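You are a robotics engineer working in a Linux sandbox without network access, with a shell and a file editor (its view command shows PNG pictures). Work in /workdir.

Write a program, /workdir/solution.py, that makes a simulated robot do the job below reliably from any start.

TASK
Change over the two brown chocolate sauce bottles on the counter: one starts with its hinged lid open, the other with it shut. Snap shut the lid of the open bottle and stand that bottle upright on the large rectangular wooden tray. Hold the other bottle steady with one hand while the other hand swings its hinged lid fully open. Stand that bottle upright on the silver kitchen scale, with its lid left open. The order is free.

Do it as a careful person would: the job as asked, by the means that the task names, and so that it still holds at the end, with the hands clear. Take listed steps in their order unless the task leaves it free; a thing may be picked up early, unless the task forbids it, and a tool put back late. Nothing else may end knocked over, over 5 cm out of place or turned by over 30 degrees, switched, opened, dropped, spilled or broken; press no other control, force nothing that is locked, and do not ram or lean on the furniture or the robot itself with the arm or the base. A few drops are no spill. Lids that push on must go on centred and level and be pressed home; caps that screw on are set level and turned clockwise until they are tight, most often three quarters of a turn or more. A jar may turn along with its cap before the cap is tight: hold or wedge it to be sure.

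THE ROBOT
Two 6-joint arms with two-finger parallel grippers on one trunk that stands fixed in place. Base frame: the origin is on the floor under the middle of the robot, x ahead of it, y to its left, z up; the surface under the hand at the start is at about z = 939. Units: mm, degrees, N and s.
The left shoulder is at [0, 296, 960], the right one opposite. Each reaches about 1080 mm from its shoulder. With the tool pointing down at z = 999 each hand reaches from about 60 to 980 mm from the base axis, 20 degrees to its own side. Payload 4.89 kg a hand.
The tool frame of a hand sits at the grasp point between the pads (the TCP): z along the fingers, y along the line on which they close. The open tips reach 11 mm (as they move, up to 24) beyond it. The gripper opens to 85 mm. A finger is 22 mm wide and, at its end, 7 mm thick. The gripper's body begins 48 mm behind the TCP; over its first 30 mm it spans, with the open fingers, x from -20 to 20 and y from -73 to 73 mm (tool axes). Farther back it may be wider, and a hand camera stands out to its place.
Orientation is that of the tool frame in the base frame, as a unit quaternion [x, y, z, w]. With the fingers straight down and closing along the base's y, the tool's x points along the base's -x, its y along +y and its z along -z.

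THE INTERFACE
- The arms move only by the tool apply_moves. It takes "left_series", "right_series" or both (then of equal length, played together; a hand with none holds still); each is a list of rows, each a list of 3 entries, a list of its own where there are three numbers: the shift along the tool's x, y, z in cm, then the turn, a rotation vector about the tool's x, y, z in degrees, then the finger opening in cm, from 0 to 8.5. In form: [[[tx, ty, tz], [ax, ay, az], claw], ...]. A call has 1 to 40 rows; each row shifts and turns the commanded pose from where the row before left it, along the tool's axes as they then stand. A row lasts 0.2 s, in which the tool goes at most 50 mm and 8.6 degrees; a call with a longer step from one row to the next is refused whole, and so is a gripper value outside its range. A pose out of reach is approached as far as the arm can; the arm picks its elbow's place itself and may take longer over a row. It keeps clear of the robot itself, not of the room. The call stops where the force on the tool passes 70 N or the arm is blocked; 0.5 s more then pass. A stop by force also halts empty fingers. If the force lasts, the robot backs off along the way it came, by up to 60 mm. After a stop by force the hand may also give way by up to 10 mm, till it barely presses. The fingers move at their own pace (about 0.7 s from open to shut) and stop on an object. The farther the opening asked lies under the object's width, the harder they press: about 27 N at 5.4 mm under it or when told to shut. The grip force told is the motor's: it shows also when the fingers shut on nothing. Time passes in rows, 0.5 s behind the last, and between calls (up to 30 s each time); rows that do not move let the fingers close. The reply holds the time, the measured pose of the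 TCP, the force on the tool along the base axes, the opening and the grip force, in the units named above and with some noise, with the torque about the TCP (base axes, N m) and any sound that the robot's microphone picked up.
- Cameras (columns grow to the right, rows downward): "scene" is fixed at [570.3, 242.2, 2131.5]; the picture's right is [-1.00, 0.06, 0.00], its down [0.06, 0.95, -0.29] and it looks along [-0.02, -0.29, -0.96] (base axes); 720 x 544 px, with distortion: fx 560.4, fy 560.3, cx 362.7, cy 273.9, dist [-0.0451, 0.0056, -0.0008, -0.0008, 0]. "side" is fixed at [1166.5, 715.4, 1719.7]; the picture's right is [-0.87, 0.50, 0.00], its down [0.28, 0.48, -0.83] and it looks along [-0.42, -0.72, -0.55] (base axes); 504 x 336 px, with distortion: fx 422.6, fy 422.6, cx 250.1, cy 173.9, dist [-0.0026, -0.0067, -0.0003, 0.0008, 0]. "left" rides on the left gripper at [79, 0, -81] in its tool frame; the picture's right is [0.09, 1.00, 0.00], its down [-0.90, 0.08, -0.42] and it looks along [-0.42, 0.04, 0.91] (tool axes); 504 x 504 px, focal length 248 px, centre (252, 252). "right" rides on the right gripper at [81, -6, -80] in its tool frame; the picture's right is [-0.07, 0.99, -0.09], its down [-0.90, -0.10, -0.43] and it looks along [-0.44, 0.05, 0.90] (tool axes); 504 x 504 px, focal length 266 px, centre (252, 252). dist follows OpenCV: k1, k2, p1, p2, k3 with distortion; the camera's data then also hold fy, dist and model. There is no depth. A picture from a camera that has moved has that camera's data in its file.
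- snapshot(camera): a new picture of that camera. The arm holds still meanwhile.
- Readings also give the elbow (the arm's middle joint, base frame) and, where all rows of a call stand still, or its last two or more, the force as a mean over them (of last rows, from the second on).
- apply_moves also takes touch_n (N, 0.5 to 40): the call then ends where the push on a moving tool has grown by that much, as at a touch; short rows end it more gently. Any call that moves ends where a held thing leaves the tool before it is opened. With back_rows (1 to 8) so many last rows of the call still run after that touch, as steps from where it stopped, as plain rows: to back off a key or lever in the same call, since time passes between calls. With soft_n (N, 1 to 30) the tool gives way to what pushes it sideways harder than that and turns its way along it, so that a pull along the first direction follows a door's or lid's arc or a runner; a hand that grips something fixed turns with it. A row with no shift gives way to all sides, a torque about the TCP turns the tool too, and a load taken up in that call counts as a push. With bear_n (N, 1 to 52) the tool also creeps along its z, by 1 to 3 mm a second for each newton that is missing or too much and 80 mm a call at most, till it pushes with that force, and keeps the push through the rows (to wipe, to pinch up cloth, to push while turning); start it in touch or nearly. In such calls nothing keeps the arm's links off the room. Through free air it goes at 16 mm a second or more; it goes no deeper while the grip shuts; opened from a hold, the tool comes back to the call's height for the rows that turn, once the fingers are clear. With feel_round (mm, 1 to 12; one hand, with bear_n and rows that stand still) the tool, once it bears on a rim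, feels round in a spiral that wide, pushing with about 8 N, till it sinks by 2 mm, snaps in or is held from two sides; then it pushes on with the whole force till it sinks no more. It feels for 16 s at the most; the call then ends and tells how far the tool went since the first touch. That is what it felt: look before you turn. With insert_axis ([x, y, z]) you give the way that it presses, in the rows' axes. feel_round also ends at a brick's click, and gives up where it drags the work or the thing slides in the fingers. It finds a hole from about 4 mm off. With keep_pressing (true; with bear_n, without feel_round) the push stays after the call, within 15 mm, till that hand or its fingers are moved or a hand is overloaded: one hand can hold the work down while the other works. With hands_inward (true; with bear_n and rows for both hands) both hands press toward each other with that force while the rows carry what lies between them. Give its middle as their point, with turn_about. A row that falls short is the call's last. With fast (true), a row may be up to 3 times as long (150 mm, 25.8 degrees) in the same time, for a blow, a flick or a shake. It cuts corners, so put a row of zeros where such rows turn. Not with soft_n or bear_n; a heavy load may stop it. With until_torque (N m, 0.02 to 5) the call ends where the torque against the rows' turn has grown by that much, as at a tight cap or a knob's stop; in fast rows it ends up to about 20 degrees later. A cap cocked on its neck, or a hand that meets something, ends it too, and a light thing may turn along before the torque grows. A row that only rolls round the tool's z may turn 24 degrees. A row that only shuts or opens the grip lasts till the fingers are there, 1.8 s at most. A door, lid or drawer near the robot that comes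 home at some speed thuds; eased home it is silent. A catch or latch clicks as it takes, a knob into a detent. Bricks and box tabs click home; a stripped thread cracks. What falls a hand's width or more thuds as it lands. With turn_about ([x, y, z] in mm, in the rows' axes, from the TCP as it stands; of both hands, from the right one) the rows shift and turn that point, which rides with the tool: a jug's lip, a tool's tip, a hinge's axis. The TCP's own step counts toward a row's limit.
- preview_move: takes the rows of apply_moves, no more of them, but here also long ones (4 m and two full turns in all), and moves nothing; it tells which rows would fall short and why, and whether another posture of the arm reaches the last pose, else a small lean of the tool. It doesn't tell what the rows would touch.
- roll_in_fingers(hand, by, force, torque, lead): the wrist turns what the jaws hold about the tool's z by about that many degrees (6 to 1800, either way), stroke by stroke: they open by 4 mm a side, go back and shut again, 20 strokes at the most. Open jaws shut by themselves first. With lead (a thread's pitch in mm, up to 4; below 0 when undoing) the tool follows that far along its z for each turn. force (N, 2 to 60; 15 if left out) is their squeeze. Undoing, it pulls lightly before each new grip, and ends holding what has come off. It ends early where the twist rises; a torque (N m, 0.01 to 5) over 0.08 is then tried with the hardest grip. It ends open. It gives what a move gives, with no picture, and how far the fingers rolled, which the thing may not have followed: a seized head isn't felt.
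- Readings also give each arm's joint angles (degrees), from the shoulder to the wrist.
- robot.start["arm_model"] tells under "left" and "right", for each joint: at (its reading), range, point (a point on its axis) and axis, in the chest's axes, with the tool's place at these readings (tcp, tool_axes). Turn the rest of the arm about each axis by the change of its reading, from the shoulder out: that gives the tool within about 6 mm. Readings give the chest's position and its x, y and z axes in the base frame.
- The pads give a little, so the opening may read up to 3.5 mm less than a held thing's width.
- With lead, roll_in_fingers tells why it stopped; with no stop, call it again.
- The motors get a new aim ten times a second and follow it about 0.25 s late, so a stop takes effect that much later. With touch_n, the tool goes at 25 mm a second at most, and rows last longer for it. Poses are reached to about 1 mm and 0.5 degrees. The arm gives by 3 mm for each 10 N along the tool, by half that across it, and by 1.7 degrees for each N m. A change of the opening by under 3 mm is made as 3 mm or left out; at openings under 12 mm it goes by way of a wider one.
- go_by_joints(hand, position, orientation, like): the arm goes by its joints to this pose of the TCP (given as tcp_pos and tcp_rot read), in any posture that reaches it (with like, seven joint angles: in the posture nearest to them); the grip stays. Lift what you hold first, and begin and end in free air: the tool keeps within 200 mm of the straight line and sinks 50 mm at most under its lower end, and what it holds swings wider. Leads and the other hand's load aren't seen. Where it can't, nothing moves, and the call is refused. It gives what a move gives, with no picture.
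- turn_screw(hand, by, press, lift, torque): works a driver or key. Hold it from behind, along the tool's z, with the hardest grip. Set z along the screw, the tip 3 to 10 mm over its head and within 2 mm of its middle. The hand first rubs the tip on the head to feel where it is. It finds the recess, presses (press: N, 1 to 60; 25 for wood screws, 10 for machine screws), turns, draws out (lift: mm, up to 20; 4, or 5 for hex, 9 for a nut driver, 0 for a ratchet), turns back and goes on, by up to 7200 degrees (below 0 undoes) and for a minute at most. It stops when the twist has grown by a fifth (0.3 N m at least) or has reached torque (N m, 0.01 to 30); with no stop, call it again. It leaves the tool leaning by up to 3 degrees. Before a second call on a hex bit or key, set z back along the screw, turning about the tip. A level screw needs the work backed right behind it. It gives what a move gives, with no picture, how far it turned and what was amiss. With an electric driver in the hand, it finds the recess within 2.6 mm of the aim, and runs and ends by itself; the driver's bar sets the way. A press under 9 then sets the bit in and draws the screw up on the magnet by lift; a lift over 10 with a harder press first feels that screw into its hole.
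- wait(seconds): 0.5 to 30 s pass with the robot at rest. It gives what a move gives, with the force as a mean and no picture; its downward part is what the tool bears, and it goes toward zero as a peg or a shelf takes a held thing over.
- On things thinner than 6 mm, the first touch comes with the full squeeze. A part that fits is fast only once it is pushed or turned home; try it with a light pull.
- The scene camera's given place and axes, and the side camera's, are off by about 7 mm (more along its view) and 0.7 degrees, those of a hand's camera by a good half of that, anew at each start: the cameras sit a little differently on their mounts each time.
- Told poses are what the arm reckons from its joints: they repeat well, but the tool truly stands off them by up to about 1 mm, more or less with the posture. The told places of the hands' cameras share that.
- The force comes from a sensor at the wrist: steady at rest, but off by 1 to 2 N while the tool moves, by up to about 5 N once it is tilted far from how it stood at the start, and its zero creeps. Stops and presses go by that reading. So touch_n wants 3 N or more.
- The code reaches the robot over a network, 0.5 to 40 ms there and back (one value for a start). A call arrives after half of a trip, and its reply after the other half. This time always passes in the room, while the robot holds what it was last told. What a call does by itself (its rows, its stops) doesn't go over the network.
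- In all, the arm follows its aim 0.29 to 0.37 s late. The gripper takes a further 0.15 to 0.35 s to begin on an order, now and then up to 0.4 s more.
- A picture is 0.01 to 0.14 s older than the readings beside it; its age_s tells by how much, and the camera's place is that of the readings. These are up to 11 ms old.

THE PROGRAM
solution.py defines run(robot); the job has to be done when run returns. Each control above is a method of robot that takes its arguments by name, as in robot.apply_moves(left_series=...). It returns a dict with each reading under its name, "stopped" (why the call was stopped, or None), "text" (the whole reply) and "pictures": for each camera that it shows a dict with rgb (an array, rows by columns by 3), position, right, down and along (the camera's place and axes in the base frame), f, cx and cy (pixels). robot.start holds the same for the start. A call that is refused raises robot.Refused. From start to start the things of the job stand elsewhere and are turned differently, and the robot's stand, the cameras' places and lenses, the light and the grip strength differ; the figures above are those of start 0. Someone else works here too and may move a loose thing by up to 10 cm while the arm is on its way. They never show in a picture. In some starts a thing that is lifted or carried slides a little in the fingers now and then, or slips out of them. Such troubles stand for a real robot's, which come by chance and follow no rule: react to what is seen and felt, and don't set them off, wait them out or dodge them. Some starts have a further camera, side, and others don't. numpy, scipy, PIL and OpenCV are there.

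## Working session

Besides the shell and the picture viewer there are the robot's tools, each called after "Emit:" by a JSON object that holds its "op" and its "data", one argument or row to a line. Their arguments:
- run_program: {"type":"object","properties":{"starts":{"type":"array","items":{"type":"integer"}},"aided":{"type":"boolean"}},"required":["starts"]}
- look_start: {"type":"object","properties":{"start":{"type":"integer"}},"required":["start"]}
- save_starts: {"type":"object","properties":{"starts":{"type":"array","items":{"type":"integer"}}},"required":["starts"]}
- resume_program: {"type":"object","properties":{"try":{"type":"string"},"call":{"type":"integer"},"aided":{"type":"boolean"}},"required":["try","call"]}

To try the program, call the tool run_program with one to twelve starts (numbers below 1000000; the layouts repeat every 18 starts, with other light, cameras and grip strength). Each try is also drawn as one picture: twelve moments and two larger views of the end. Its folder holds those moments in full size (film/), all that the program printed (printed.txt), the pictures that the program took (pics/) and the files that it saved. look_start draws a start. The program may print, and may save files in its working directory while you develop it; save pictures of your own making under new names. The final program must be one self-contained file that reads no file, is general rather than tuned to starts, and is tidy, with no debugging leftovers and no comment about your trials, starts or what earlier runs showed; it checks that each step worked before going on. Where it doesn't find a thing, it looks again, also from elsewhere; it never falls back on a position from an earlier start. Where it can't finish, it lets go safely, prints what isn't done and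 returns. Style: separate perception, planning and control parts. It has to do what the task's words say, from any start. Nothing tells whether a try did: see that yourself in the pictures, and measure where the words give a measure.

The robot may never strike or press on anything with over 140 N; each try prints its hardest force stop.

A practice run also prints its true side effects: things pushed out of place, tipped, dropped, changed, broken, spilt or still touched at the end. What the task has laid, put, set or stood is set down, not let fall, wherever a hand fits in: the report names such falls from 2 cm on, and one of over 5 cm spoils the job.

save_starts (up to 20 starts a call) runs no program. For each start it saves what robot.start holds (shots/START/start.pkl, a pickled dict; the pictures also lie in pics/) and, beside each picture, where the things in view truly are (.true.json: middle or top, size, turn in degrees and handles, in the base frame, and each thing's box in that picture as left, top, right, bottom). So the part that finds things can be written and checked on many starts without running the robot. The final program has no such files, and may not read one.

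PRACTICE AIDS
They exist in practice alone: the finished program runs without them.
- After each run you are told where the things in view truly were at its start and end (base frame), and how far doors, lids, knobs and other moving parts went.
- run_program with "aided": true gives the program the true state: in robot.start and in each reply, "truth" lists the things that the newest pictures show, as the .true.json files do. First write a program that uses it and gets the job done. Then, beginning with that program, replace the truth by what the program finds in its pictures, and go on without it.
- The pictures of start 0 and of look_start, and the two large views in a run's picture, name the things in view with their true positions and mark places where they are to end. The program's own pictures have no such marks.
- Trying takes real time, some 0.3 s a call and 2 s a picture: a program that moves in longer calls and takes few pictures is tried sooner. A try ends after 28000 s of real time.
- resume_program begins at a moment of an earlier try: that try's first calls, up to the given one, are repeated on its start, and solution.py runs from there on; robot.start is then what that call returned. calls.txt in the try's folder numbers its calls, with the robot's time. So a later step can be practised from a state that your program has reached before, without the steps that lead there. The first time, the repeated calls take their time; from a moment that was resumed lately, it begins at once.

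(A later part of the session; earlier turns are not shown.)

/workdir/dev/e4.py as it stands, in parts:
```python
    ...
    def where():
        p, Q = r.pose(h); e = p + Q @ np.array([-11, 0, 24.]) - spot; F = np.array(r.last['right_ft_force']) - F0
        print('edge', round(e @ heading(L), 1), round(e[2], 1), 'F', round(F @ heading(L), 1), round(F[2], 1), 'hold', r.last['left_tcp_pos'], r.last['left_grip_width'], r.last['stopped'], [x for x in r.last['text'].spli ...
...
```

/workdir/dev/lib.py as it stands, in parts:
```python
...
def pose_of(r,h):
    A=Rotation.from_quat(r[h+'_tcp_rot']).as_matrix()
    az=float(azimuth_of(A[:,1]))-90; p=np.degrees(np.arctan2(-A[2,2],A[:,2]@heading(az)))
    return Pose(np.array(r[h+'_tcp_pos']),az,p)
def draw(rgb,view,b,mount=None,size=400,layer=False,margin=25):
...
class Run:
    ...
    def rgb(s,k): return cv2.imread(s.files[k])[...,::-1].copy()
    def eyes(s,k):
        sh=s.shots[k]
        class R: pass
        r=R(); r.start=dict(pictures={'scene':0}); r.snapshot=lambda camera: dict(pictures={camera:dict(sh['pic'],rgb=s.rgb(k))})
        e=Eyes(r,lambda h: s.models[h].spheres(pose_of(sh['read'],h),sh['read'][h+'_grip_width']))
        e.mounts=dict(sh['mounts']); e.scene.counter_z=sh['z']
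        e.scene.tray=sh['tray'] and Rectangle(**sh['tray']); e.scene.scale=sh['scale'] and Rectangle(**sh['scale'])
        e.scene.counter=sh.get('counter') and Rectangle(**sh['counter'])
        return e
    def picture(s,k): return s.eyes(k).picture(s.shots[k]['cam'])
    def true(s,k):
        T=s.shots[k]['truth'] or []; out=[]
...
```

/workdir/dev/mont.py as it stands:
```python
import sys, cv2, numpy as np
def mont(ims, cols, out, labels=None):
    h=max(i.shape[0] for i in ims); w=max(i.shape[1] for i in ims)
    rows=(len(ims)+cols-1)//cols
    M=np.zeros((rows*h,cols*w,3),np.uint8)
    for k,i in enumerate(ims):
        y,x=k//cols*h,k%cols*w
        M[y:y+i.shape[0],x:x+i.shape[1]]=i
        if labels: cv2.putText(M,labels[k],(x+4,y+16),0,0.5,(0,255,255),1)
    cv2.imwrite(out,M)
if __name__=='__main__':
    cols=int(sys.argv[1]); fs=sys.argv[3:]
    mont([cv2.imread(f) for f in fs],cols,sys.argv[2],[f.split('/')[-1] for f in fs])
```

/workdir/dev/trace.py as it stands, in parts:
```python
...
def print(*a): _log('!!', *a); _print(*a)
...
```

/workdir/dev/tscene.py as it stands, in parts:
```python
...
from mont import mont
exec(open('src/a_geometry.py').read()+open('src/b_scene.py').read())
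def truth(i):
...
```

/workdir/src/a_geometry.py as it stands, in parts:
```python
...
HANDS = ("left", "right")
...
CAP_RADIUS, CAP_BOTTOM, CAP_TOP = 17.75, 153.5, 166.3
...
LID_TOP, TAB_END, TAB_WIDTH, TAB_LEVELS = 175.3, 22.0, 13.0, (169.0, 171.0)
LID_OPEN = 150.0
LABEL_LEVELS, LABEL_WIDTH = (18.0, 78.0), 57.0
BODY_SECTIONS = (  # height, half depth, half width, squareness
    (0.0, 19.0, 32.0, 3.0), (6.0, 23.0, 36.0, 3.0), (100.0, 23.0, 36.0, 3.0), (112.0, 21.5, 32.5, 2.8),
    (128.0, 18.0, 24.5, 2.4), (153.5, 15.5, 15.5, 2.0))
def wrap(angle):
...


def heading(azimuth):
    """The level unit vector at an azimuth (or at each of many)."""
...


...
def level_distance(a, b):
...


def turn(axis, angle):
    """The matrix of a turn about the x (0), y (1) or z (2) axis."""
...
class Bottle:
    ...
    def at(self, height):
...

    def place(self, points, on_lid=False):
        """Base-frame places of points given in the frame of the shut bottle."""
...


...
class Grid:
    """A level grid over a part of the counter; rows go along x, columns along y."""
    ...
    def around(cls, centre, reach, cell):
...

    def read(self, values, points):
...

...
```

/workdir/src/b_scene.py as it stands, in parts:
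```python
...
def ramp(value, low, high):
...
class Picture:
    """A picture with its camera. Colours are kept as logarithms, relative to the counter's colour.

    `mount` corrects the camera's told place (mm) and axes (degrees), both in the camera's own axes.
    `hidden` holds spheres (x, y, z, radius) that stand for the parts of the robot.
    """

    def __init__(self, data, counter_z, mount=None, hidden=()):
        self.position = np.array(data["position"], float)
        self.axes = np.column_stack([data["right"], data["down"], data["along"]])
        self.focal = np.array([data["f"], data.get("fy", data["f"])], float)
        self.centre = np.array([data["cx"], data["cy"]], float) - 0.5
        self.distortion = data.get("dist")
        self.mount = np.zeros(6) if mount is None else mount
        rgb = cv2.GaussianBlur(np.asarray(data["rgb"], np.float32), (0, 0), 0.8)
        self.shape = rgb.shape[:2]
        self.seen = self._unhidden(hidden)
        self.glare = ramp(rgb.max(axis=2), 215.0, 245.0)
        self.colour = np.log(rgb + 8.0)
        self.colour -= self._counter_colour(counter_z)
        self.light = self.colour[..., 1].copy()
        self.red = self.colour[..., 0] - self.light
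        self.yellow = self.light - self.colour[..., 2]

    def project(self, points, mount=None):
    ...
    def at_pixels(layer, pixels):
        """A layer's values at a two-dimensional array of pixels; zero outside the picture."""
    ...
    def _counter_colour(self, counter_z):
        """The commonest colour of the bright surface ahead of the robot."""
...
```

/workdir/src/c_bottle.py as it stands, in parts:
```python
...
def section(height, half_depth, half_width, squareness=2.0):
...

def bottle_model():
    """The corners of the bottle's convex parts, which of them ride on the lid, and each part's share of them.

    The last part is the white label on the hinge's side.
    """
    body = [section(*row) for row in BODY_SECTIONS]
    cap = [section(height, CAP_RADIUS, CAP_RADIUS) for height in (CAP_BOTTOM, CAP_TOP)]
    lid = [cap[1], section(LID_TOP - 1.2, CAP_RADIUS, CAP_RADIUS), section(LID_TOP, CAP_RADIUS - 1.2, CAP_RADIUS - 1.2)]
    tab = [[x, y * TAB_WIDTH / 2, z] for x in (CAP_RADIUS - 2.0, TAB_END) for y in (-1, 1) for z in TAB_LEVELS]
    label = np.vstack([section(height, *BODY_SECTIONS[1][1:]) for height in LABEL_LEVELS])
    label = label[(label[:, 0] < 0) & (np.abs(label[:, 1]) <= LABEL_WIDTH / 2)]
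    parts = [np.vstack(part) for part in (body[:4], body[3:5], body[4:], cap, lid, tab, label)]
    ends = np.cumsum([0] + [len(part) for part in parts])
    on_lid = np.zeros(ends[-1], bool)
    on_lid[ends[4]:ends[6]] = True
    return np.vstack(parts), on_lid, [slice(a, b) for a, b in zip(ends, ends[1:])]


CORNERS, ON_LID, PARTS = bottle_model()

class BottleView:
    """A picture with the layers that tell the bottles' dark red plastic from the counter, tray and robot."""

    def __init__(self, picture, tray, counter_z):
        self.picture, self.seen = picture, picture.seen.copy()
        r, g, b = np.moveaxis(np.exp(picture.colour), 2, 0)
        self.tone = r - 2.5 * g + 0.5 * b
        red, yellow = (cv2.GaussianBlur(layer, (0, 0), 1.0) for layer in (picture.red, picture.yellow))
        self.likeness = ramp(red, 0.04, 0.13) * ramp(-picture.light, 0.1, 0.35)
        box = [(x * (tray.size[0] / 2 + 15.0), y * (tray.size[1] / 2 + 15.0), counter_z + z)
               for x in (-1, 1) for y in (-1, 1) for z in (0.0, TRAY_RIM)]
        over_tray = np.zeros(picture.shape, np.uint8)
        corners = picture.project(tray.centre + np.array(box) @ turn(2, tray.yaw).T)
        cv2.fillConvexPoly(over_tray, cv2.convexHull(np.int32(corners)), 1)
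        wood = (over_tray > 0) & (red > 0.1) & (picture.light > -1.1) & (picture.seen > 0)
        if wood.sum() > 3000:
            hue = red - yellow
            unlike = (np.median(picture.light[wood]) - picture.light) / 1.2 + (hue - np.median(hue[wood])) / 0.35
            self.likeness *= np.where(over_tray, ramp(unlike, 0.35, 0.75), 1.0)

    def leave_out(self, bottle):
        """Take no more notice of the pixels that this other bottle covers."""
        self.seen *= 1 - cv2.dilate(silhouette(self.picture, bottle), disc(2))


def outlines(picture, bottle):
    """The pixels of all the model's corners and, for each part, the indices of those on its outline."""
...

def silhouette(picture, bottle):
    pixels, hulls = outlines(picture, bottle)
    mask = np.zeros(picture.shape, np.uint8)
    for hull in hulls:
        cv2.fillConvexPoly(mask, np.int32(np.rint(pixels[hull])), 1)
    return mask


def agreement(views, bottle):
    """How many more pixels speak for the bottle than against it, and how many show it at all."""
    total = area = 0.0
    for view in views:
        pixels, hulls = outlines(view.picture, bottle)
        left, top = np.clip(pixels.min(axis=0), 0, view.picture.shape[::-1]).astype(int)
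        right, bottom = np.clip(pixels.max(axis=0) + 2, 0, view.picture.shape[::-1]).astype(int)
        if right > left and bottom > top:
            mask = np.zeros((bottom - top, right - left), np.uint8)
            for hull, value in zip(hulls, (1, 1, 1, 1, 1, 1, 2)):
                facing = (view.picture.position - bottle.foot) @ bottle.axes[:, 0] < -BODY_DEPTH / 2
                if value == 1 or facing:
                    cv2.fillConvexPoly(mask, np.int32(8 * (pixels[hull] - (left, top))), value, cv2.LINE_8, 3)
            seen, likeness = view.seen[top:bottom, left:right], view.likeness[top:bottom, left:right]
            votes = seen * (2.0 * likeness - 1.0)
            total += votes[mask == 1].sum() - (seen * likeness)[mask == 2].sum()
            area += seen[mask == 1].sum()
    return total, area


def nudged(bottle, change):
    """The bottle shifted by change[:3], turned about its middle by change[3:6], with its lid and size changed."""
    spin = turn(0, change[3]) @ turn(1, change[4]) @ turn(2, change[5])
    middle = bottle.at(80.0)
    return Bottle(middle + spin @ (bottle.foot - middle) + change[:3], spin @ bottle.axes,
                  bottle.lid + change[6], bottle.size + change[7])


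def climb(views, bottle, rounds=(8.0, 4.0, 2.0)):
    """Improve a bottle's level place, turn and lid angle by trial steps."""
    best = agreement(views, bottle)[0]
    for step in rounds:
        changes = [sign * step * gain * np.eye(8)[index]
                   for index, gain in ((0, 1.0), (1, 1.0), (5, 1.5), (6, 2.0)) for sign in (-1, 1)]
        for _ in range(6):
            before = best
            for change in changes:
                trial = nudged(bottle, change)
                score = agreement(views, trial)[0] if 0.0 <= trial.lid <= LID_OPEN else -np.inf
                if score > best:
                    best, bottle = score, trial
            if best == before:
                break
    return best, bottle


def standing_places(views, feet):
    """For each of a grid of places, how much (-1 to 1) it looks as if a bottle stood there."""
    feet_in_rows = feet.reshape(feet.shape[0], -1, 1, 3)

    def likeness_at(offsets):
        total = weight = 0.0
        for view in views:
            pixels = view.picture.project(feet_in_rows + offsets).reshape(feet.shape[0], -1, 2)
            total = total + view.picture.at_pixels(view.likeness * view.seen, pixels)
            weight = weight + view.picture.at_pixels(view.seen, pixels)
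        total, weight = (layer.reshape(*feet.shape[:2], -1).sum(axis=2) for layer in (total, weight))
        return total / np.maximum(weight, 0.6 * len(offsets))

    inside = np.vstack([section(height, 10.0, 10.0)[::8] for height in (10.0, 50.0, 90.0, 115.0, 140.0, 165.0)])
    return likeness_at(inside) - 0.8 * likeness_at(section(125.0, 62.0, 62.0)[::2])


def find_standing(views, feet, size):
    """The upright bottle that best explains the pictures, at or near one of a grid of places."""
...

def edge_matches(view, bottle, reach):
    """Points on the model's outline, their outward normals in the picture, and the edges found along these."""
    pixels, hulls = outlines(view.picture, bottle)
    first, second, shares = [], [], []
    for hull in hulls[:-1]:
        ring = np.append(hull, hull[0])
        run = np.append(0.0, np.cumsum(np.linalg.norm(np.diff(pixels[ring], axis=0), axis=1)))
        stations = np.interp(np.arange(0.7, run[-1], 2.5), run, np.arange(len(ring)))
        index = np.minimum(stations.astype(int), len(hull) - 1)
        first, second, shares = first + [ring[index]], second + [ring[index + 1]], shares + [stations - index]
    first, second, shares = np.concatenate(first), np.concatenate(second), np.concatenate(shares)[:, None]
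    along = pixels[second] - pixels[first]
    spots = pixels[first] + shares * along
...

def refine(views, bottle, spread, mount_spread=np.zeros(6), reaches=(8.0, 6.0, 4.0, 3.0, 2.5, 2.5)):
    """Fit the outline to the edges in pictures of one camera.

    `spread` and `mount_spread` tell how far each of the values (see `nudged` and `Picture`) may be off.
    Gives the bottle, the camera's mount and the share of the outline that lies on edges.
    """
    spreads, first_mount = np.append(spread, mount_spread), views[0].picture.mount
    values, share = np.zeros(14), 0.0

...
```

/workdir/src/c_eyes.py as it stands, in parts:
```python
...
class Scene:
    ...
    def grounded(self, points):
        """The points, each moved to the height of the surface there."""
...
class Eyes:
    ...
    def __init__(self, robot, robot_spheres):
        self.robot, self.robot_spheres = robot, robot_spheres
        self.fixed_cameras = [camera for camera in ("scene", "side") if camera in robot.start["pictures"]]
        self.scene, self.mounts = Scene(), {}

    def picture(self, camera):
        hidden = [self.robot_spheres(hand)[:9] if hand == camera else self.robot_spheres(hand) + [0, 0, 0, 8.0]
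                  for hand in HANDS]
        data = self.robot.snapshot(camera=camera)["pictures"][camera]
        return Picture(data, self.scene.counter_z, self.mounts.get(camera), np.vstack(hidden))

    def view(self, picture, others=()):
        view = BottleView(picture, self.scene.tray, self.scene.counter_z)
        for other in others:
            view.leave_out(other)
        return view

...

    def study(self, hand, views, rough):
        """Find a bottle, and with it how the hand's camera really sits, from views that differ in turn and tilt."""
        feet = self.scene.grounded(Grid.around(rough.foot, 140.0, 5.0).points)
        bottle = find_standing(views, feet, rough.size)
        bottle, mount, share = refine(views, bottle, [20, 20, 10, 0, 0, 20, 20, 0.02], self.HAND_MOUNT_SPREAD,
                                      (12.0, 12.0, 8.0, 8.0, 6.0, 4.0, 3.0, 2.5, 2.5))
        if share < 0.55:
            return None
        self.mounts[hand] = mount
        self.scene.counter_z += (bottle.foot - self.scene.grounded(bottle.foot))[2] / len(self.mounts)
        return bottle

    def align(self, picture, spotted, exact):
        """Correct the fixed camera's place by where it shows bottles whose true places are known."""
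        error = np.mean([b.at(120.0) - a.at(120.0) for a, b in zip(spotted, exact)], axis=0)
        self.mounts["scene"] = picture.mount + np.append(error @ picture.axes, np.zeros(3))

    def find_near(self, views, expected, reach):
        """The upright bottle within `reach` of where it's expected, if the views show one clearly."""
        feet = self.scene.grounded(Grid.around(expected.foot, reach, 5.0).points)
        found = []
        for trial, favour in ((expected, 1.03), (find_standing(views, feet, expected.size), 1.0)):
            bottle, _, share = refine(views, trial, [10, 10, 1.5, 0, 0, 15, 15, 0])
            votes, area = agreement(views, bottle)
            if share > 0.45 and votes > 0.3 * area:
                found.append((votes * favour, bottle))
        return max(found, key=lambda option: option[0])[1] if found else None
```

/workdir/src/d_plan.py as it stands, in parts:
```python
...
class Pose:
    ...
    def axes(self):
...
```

```bash
cd /workdir && cat > dev/tloc.py <<'E'
exec(open('/workdir/dev/lib.py').read())
def groups(r,steps=('locate','survey')):
    g=[]
    for k,s in enumerate(r.shots):
        if s['cam'] in HANDS and s['step'] in steps:
            if g and g[-1][-1]==k-1 and r.shots[k-1]['cam']==s['cam']: g[-1].append(k)
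            else: g.append([k])
    return g
def setup(r,g):
    cam=r.shots[g[0]]['cam']; T=r.true(g[-1]); tcp=np.array(r.shots[g[-1]]['read'][cam+'_tcp_pos'])
    if not T: return None
    p=pose_of(r.shots[g[-1]]['read'],cam); aim=tcp+heading(p.azimuth)*(120*np.tan(np.radians(.8*(90-p.pitch))))
    t=min(T,key=lambda b:level_distance(b.foot,aim)); views=[]
    for k in g:
        e=r.eyes(k); e.mounts=r.shots[-1]['mounts']; e.scene.counter_z=r.shots[-1]['z']
        views.append(e.view(e.picture(cam),[b for b in T if b is not t]))
    if abs(t.foot[2]-e.scene.counter_z-8)>16: return None
    return e,views,t
if __name__=='__main__':
  ims=[];lab=[];n=0;E=[]
  for d in sorted(sum((glob.glob(f'/workdir/runs/{int(a):03d}_*') for a in sys.argv[1:]),[])):
    r=Run(d); seen=set()
    for g in groups(r):
        x=setup(r,g)
        if not x: continue
        e,views,t=x; key=(len(g),tuple(t.foot//8))
        if key in seen: continue
        seen.add(key); n+=1
        b=e.find_near(views,Bottle(t.foot+[20,-15,0],turn(2,t.front+77),70.,0.993),130.)
        bad=b is None or level_distance(b.foot,t.foot)>3 or abs(wrap(b.front-t.front))>6 or abs(b.lid-t.lid)>6
        if bad:
            print(r.name,g,b and (b.foot-t.foot,round(wrap(b.front-t.front)),round(b.lid),t.lid))
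            for k,v in zip(g,views): ims+=[draw(r.rgb(k),v,b or t,size=200),draw(r.rgb(k),v,t,size=200,layer=True)]; lab+=[f'{r.name}:{k}','']
        else: E.append([*(b.at(166.3)-t.at(166.3)),wrap(b.front-t.front),b.lid-t.lid])
  print(n,'groups; mean',np.mean(E,0),'sd',np.std(E,0),'max',np.abs(E).max(0))
  if ims: mont(ims[:48],8,'v/a.png',lab)
E
rm -f v/a.png; python3 dev/tloc.py 8 9
```

```text
8_7 [14, 15] (array([-0.6,  0.7,  0.6]), 180, 2, -0.0)
8_7 [53, 54] (array([ 0.7, -0.5,  1. ]), 180, -17, 150.0)
8_7 [60, 61] (array([0.2, 0.3, 0.9]), 179, -16, 150.0)
9_2 [26, 27] (array([0.9, 0.5, 3.4]), -175, -1, -0.0)
9_2 [36, 37] (array([ 0.6, -0.6,  1.7]), -179, -1, -0.0)
9_5 [18, 19] None
9_8 [8, 9] (array([ 0.2, -0. ,  1.2]), 180, -15, 145.5)
64 groups; mean [ 0.2  0.   0.1 -0.3 -1. ] sd [0.7 0.4 1.2 1.2 1. ] max [2.  0.9 3.2 4.3 3.7]
```

View /workdir/v/a.png

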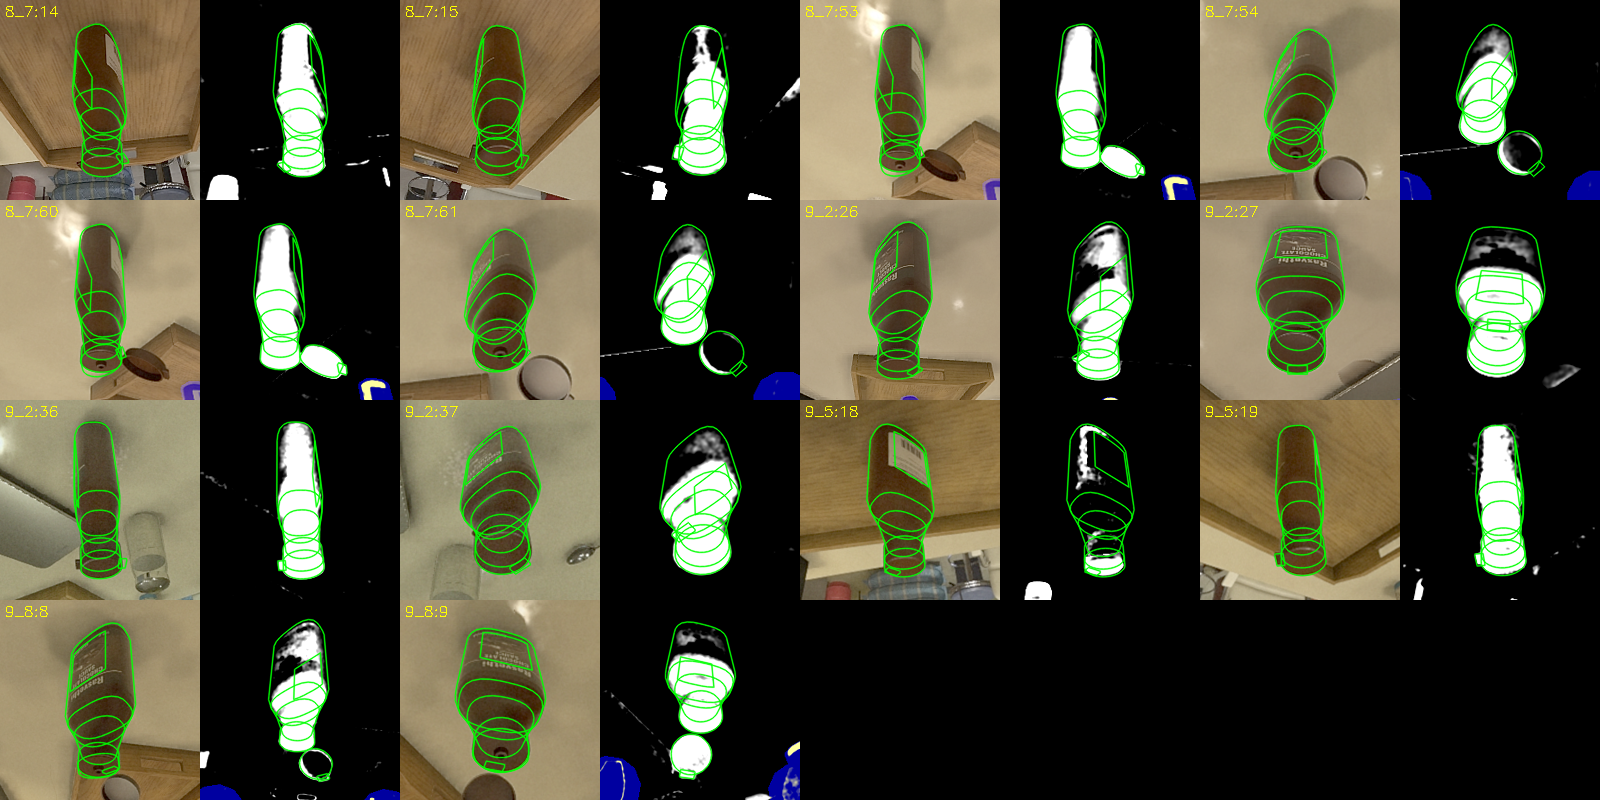

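```bash
cd /workdir && cat > dev/tlab.py <<'E'
exec(open('/workdir/dev/tloc.py').read().split("if __name__")[0])
import matplotlib; matplotlib.use('Agg'); import matplotlib.pyplot as plt
rows=[]
for d in sorted(glob.glob('runs/00[89]_*')):
    r=Run(d); seen=set(); cc={'left':[],'right':[]}
    for g in groups(r,('locate','survey','take')):
        x=setup(r,g)
        if not x: continue
        e,views,t=x; key=(len(g),tuple(t.foot//8))
        if key in seen: continue
        seen.add(key)
        for k,v in zip(g,views):
            p=v.picture; raw=np.log(cv2.GaussianBlur(np.float32(r.rgb(k)),(0,0),.8)+8)
            cc[r.shots[k]['cam']].append(np.append((raw-p.colour)[5,5],np.median(raw[485:,230:270,1])))
            for sgn in (-1,1):
                ys=np.linspace(-22,22,9); xs=23*(1-np.abs(ys/36)**3)**(1/3)
                pts=np.array([[[sgn*x,y,z] for x,y in zip(xs,ys)] for z in np.linspace(24,72,9)])
                nrm=np.array([[[sgn*(x/23)**2/23,np.sign(y)*(y/36)**2/36,0] for x,y in zip(xs,ys)] for z in range(9)]); nrm/=np.linalg.norm(nrm,axis=-1,keepdims=True)
                P=t.place(pts); ray=p.position-P; ray/=np.linalg.norm(ray,axis=-1,keepdims=True)
                c=np.sum(ray*(nrm@t.axes.T),-1); px=p.project(P); ok=(c>0.2)&(p.at_pixels(v.seen,px)>.99)
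                if ok.sum()<8: continue
                m=silhouette(p,t)>0; own=np.percentile(p.light[m],25)
                L=p.at_pixels(p.light,px)[ok]
                rows.append((sgn,c[ok].mean(),np.median(L),np.median(L)-own,np.median(p.at_pixels(p.colour[...,2],px)[ok])))
    for h in cc:
        a=np.array(cc[h]); print(r.name,h,'g',np.round(100*(a[:,1]-a[0,1])).astype(int),'r-g',np.round(100*(a[:,0]-a[:,1])).astype(int),'grip',np.round(100*(a[:,3]-a[0,3])).astype(int)) if h=='right' else 0
R=np.array(rows); f,ax=plt.subplots(1,3,figsize=(13,4))
for i in range(3): ax[i].scatter(R[:,1],R[:,2+i],c=np.where(R[:,0]<0,'b','r'),s=8)
plt.tight_layout(); plt.savefig('v/a.png',dpi=80)
E
rm -f v/a.png; python3 dev/tlab.py
```

```text
Traceback (most recent call last):
  File "/workdir/dev/tlab.py", line 2, in <module>
    import matplotlib; matplotlib.use('Agg'); import matplotlib.pyplot as plt
    ^^^^^^^^^^^^^^^^^
ModuleNotFoundError: No module named 'matplotlib'
```

View /workdir/v/a.png

```text
The path /workdir/v/a.png does not exist. Please provide a valid path.
```

```bash
cd /workdir && python3 - <<'E'
s=open('dev/tlab.py').read()
s=s.replace("import matplotlib; matplotlib.use('Agg'); import matplotlib.pyplot as plt\n","")
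s=s[:s.index("R=np.array(rows)")]+'''R=np.array(rows); np.set_printoptions(precision=2)
for lo,hi in ((.2,.3),(.3,.4),(.4,.55),(.55,1)):
    for sgn in (-1,1):
        x=R[(R[:,0]==sgn)&(R[:,1]>lo)&(R[:,1]<=hi)]
        print(lo,hi,'white' if sgn<0 else 'front',len(x),*[np.percentile(x[:,2+i],[0,5,50,95,100]) for i in range(3)])
'''
open('dev/tlab.py','w').write(s)
E
python3 dev/tlab.py
```

```text
8_7 right g [ 0 -2  6  0 -1  5  3  6  3] r-g [16 15 16 15 16 16 15 16 16] grip [  0   2  58  36 -21  87 -46  69  32]
9_0 right g [  0  -8  -5  11   8  -4   3 -58  -2   8  -2] r-g [12 12 12 12 12 12 12 41 13 12 12] grip [  0 -14  18   7  13   7  18  -3  18  15  15]
9_1 right g [ 0 16 10] r-g [11 11 11] grip [ 0 18 30]
9_2 right g [  0   1  -3   7   2   0   8 -21 -32   7  -1  -3] r-g [16 15 16 16 16 16 15  9  5 16 16 16] grip [ 0  8 11  5  3  7 14  6  8 -4 -5  1]
9_3 right g [  0 -12  -7  -5  -8] r-g [20 20 19 20 20] grip [  0 -10  13 -23 -10]
9_4 right g [0 1 1] r-g [12 11 11] grip [ 0 -9 10]
9_5 right g [  0  -8  -6  -3  -8  -4  -3 -12  -9  -2 -74  -6] r-g [13 13 13 13 14 14 13 13 14 13 31 14] grip [  0  -5   5 -10  -7   4  13 -21  -9   8  10   5]
9_6 right g [ 0 16  8] r-g [10 10 10] grip [ 0 25 32]
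9_8 right g [0 3 4] r-g [16 16 16] grip [ 0 -1 14]
9_9 right g [ 0 -3  8 -2 -7] r-g [13 13 12 13 13] grip [  0 -12  14 -14  -9]
0.2 0.3 white 38 [-1.38 -0.7  -0.23 -0.04  0.21] [-0.45  0.06  1.28  1.47  1.56] [-1.57 -0.75 -0.18  0.02  0.47]
0.2 0.3 front 25 [-1.78 -1.71 -0.76 -0.2  -0.05] [-0.23 -0.14  0.69  1.08  1.13] [-1.99 -1.81 -0.79 -0.18 -0.05]
0.3 0.4 white 13 [-1.27 -0.81 -0.27 -0.08 -0.06] [0.08 0.56 1.31 1.4  1.41] [-1.4  -0.88 -0.21  0.01  0.03]
0.3 0.4 front 6 [-1.   -0.96 -0.81 -0.75 -0.73] [0.53 0.57 0.72 0.83 0.86] [-1.09 -1.06 -0.89 -0.79 -0.78]
0.4 0.55 white 8 [-0.4  -0.36 -0.22  0.19  0.36] [-0.09 -0.04  1.31  1.38  1.39] [-0.41 -0.36 -0.21  0.43  0.69]
0.4 0.55 front 3 [-1.02 -1.01 -0.96 -0.91 -0.9 ] [0.52 0.53 0.63 0.68 0.68] [-1.11 -1.1  -1.1  -1.01 -1.  ]
0.55 1 white 3 [-0.38 -0.37 -0.3  -0.29 -0.29] [1.23 1.24 1.32 1.4  1.41] [-0.3  -0.3  -0.29 -0.26 -0.26]
0.55 1 front 1 [-1.03 -1.03 -1.03 -1.03 -1.03] [0.45 0.45 0.45 0.45 0.45] [-1.16 -1.16 -1.16 -1.16 -1.16]
```

```bash
cd /workdir && cp -r src src_v1 && python3 - <<'E'
s=open('src/c_bottle.py').read()
def sub(a,b,new):
    global s
    i=s.index(a); j=s.index(b,i) if b else len(s); s=s[:i]+new+s[j:]
sub('def bottle_model','class BottleView','''def bottle_model():
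    """The corners of the bottle's convex parts, which of them ride on the lid, and each part's share of them.

    The parts are the tab, the lid, the belly, two stages of the shoulder and the cap.
    """
    body = [section(*row) for row in BODY_SECTIONS]
    cap = [section(height, CAP_RADIUS, CAP_RADIUS) for height in (CAP_BOTTOM, CAP_TOP)]
    lid = [cap[1], section(LID_TOP - 1.2, CAP_RADIUS, CAP_RADIUS), section(LID_TOP, CAP_RADIUS - 1.2, CAP_RADIUS - 1.2)]
    tab = [[x, y * TAB_WIDTH / 2, z] for x in (CAP_RADIUS - 2.0, TAB_END) for y in (-1, 1) for z in TAB_LEVELS]
    parts = [np.vstack(part) for part in (tab, lid, body[:3], body[2:5], body[4:], cap)]
    ends = np.cumsum([0] + [len(part) for part in parts])
    return np.vstack(parts), np.arange(ends[-1]) < ends[2], [slice(a, b) for a, b in zip(ends, ends[1:])]


CORNERS, ON_LID, PARTS = bottle_model()


''')
sub('def agreement','def nudged','''def agreement(views, bottle):
    """How much the pixels that the bottle would cover speak for it, and how many they are.

    Pixels of another colour count less against the lid and the belly, which gleam or carry labels.
    """
    total = area = 0.0
    for view in views:
        pixels, hulls = outlines(view.picture, bottle)
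        left, top = np.clip(pixels.min(axis=0), 0, view.picture.shape[::-1]).astype(int)
        right, bottom = np.clip(pixels.max(axis=0) + 2, 0, view.picture.shape[::-1]).astype(int)
        if right > left and bottom > top:
            against = np.zeros((bottom - top, right - left), np.float32)
            for hull, weight in zip(hulls, (0.4, 0.4, 0.4, 1.0, 1.0, 0.7)):
                cv2.fillConvexPoly(against, np.int32(8 * (pixels[hull] - (left, top))), weight, cv2.LINE_8, 3)
            seen, likeness = view.seen[top:bottom, left:right] * (against > 0), view.likeness[top:bottom, left:right]
            total += np.sum(seen * (likeness - against * (1.0 - likeness)))
            area += seen.sum()
    return total, area


''')
sub('def climb','def standing_places','''def climb(views, bottle, steps=(8.0, 4.0, 2.0)):
    """Improve a bottle's level place, turn and lid angle by trial steps; gives its votes and the bottle."""
    best = agreement(views, bottle)[0]
    for step in steps:
        changes = [sign * step * gain * np.eye(8)[index]
                   for index, gain in ((0, 1.0), (1, 1.0), (5, 1.5), (6, 2.0)) for sign in (-1, 1)]
        for _ in range(6):
            before = best
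            for change in changes:
                trial = nudged(bottle, change)
                votes = agreement(views, trial)[0] if 0.0 <= trial.lid <= LID_OPEN else -np.inf
                if votes > best:
                    best, bottle = votes, trial
            if best == before:
                break
    return best, bottle


''')
sub('def edge_matches','    first, second, shares = [], [], []','''def look_alikes(views, bottle):
    """The same body either way round, each with the best low lid and the best raised one."""
    for trial in (bottle, replace(bottle, axes=bottle.axes @ turn(2, 180.0))):
        for lids in (np.arange(0.0, 46.0, 9.0), np.arange(60.0, LID_OPEN + 1.0, 10.0)):
            yield max((replace(trial, lid=lid) for lid in lids), key=lambda option: agreement(views, option)[0])


def label_votes(view, bottle):
    """How much (-1 to 1) the view shows the white label on the hinge's side and none on the other side."""
    _, half_depth, half_width, squareness = BODY_SECTIONS[1]
    rings = np.stack([section(height, half_depth, half_width, squareness)
                      for height in np.linspace(LABEL_LEVELS[0] + 6.0, LABEL_LEVELS[1] - 6.0, 9)])
    points = rings[:, np.abs(rings[0, :, 1]) < LABEL_WIDTH / 2 - 5.0]
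    normals = np.sign(points) * np.abs(points / [half_depth, half_width, np.inf]) ** (squareness - 1.0)
    normals = (normals / [half_depth, half_width, 1.0]) @ bottle.axes.T
    picture, places = view.picture, bottle.place(points)
    rays, pixels = picture.position - places, picture.project(places)
    facing = np.sum(rays * normals, axis=2) / np.linalg.norm(rays, axis=2) / np.linalg.norm(normals, axis=2)
    covered = silhouette(picture, bottle) * view.seen > 0
    if not covered.any():
        return 0.0
    white = ramp(picture.at_pixels(picture.light, pixels) - np.percentile(picture.light[covered], 25), 0.85, 1.25)
    weights = ramp(facing, 0.18, 0.4) * picture.at_pixels(view.seen * (1 - silhouette(picture, bottle, 2)), pixels)
    return 2.0 * np.mean(weights * np.sign(points[..., 0]) * (1.0 - 2.0 * white))


def edge_matches(view, bottle, reach):
    """Points on the model's outline, their outward normals in the picture, and the edges found along these."""
    pixels, hulls = outlines(view.picture, bottle)
''')
s=s.replace("hulls[:-1]","hulls")
s=s.replace('''def silhouette(picture, bottle):
    pixels, hulls = outlines(picture, bottle)
    mask = np.zeros(picture.shape, np.uint8)
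    for hull in hulls:''','''def silhouette(picture, bottle, part_count=len(PARTS)):
    pixels, hulls = outlines(picture, bottle)
    mask = np.zeros(picture.shape, np.uint8)
    for hull in hulls[:part_count]:''')
sub('def refine',None,'''def edge_support(view, bottle):
    """How many points of the bottle's outline lie on edges in the view, and how many are in sight."""
    points, on_lid, normals, edges, weights = edge_matches(view, bottle, 2.5)
    misses = np.sum(normals * (view.picture.project(bottle.place(points, on_lid)) - edges), axis=1)
    return np.sum((np.abs(misses) < 1.6) & (weights > 0.2)), len(points)


def refine(views, bottle, spread, mount_spread=np.zeros(6), reaches=(8.0, 6.0, 4.0, 3.0, 2.5, 2.5)):
    """Fit the outline to the edges in pictures of one camera; gives the bottle and the camera's mount.

    `spread` and `mount_spread` tell how far each of the values (see `nudged` and `Picture`) may be off.
    """
    spreads, first_mount = np.append(spread, mount_spread), views[0].picture.mount
    free = np.diag(spreads)[spreads > 0]
    values = np.zeros(len(free))

    def unpack(values):
        change = values @ free
        return nudged(bottle, change[:8]), first_mount + change[8:]

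    def misses(values, matches):
        trial, mount = unpack(values)
        return np.concatenate([np.sum(normals * (view.picture.project(trial.place(points, on_lid), mount) - edges), 1)
                               for view, (points, on_lid, normals, edges, _) in zip(views, matches)])

    for reach in reaches:
        trial, mount = unpack(values)
        remount(views, mount)
        matches = [edge_matches(view, trial, reach) for view in views]
        weights = np.concatenate([match[4] for match in matches])
        for _ in range(3):
            miss = misses(values, matches)
            slopes = np.column_stack([(misses(values + 1e-3 * unit, matches) - miss) / 1e-3 for unit in np.eye(len(free))])
            weighted = slopes.T * weights / (1.0 + (miss / (0.4 * reach)) ** 2) / 2.0 ** 2
            values = values - np.linalg.solve(weighted @ slopes + np.eye(len(free)), weighted @ miss + values)
    remount(views, first_mount)
    trial, mount = unpack(values)
    return replace(trial, lid=float(np.clip(trial.lid, 0.0, LID_OPEN))), mount


def remount(views, mount):
    for view in views:
        view.picture.mount = mount


def fit_score(views, bottle):
    """How well edges and labels speak for a bottle; minus infinity unless every view bears it out."""
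    hits, counts = np.array([edge_support(view, bottle) for view in views]).T
    votes, area = agreement(views, bottle)
    if hits.sum() < max(0.45 * counts.sum(), 25.0) or np.any(hits < 0.3 * counts - 5.0) or votes < 0.2 * area:
        return -np.inf
    return np.sum(2.0 * hits - counts) + 20.0 * sum(label_votes(view, bottle) for view in views)


''')
open('src/c_bottle.py','w').write(s)

s=open('src/b_scene.py').read()
s=s.replace('''    `hidden` holds spheres (x, y, z, radius) that stand for the parts of the robot.
    """

    def __init__(self, data, counter_z, mount=None, hidden=()):''','''    `hidden` holds spheres (x, y, z, radius) that stand for the parts of the robot.
    `counter_colours` collects the counter's colour in each picture of this camera; their median is used.
    """

    def __init__(self, data, counter_z, mount, hidden, counter_colours):''')
s=s.replace("self.mount = np.zeros(6) if mount is None else mount","self.mount = mount")
s=s.replace('''        self.glare = ramp(rgb.max(axis=2), 215.0, 245.0)
        self.colour = np.log(rgb + 8.0)
        self.colour -= self._counter_colour(counter_z)
''','''        self.colour = np.log(rgb + 8.0)
        counter_colours.append(self._counter_colour(counter_z))
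        self.colour -= np.median(counter_colours, axis=0)
''')
open('src/b_scene.py','w').write(s)

s=open('src/c_eyes.py').read()
sub('        self.scene, self.mounts = Scene(), {}','    def view','''        self.scene, self.mounts = Scene(), {}
        self.counter_colours = {camera: [] for camera in (*self.fixed_cameras, *HANDS)}

    def picture(self, camera):
        hidden = [self.robot_spheres(hand)[:9] if hand == camera else self.robot_spheres(hand) + [0, 0, 0, 8.0]
                  for hand in HANDS]
        data = self.robot.snapshot(camera=camera)["pictures"][camera]
        return Picture(data, self.scene.counter_z, self.mounts.get(camera, np.zeros(6)), np.vstack(hidden),
                       self.counter_colours[camera])

''')
sub('    def study',None,'''    def study(self, hand, views, rough):
        """Find a bottle, and with it how the hand's camera really sits, from views that differ in turn and tilt."""
        feet = self.scene.grounded(Grid.around(rough.foot, 140.0, 5.0).points)
        found = []
        for trial in look_alikes(views, find_standing(views, feet, rough.size)):
            bottle, mount = refine(views, trial, [20, 20, 10, 0, 0, 20, 20, 0.02], self.HAND_MOUNT_SPREAD,
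                                   (12.0, 12.0, 8.0, 8.0, 6.0, 4.0, 3.0, 2.5, 2.5))
            remount(views, mount)
            found.append((fit_score(views, bottle), bottle, mount))
            remount(views, np.zeros(6))
        score, bottle, mount = max(found, key=lambda option: option[0])
        if score < 0.0:
            return None
        self.mounts[hand] = mount
        self.scene.counter_z += (bottle.foot - self.scene.grounded(bottle.foot))[2] / len(self.mounts)
        return bottle

    def align(self, picture, spotted, exact):
        """Correct the fixed camera's place by where it shows bottles whose true places are known."""
        error = np.mean([b.at(120.0) - a.at(120.0) for a, b in zip(spotted, exact)], axis=0)
        self.mounts["scene"] = picture.mount + np.append(error @ picture.axes, np.zeros(3))

    def find_near(self, views, expected, reach):
        """The upright bottle within `reach` of where it's expected, if the views show one clearly."""
        feet = self.scene.grounded(Grid.around(expected.foot, reach, 5.0).points)
        found = []
        for trial in (expected, *look_alikes(views, find_standing(views, feet, expected.size))):
            bottle, _ = refine(views, trial, [10, 10, 1.5, 0, 0, 15, 15, 0])
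            found.append((fit_score(views, bottle) + 12.0 * (trial is expected), bottle))
        score, bottle = max(found, key=lambda option: option[0])
        return bottle if np.isfinite(score) else None


''')
open('src/c_eyes.py','w').write(s)

s=open('dev/lib.py').read()
s=s.replace("r.start=dict(pictures={'scene':0})","r.start=dict(pictures={'scene':0,'side':0})")
s=s.replace("        return e\n","""        if not hasattr(s,'cc'):
            s.cc={}
            for j,x in enumerate(s.shots):
                if len(s.cc.setdefault(x['cam'],[]))<5: s.cc[x['cam']]+=(lambda q:(q.picture(x['cam']),q.counter_colours[x['cam']][-1:])[1])(s.eyes(j))
        e.counter_colours.update({c:list(v) for c,v in s.cc.items()})
        return e
""")
open('dev/lib.py','w').write(s)
s=open('dev/tloc.py').read()
s=s.replace("if __name__=='__main__':","""_fs=fit_score; FS=[]
def fit_score(v,b):
    x=_fs(v,b); FS.append((x,b,[round(h/max(c,1),2) for h,c in (edge_support(w,b) for w in v)])); return x
if __name__=='__main__':
  M=[]""").replace("        b=e.find_near(","        FS.clear(); b=e.find_near(")
s=s.replace("        if bad:\n","""        ok=lambda b: abs(wrap(b.front-t.front))<15 and abs(b.lid-t.lid)<10
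        good=max([f for f in FS if ok(f[1])] or [(-999,0,[0])],key=lambda f:f[0]); M.append((round(good[0]-max([f[0] for f in FS if not ok(f[1])]+[-200])) if np.isfinite(good[0]) else -999,r.name,g[0],np.round(good[0]),[float(x) for x in good[2]]))
        if bad:\n""").replace("  print(n,","  for m in sorted(M)[:8]+sorted(M,key=lambda m:min(m[4]))[:5]: print(*m)\n  print(n,")
open('dev/tloc.py','w').write(s)
E
rm -f v/a.png; time python3 dev/tloc.py 8 9
```

```text
10 8_7 14 213.0 [0.92, 0.69]
41 9_2 21 321.0 [0.92, 0.88]
49 9_5 24 308.0 [0.95, 0.92]
50 9_2 26 371.0 [0.95, 0.98]
53 9_2 32 260.0 [0.85, 0.86]
56 9_0 14 203.0 [0.81, 0.72]
59 9_1 14 247.0 [0.75, 0.89]
63 8_7 1 400.0 [0.96, 0.83, 0.87]
72 9_6 14 234.0 [0.66, 0.87]
10 8_7 14 213.0 [0.92, 0.69]
128 9_3 24 234.0 [0.89, 0.71]
56 9_0 14 203.0 [0.81, 0.72]
129 9_9 34 208.0 [0.72, 0.77]
64 groups; mean [ 0.2  0.   0.1 -0.2 -0.7] sd [0.7 0.4 1.1 1.5 1.3] max [2.1 1.  3.4 5.  5.2]
real	0m34.100s
user	0m33.717s
sys	0m0.338s
```

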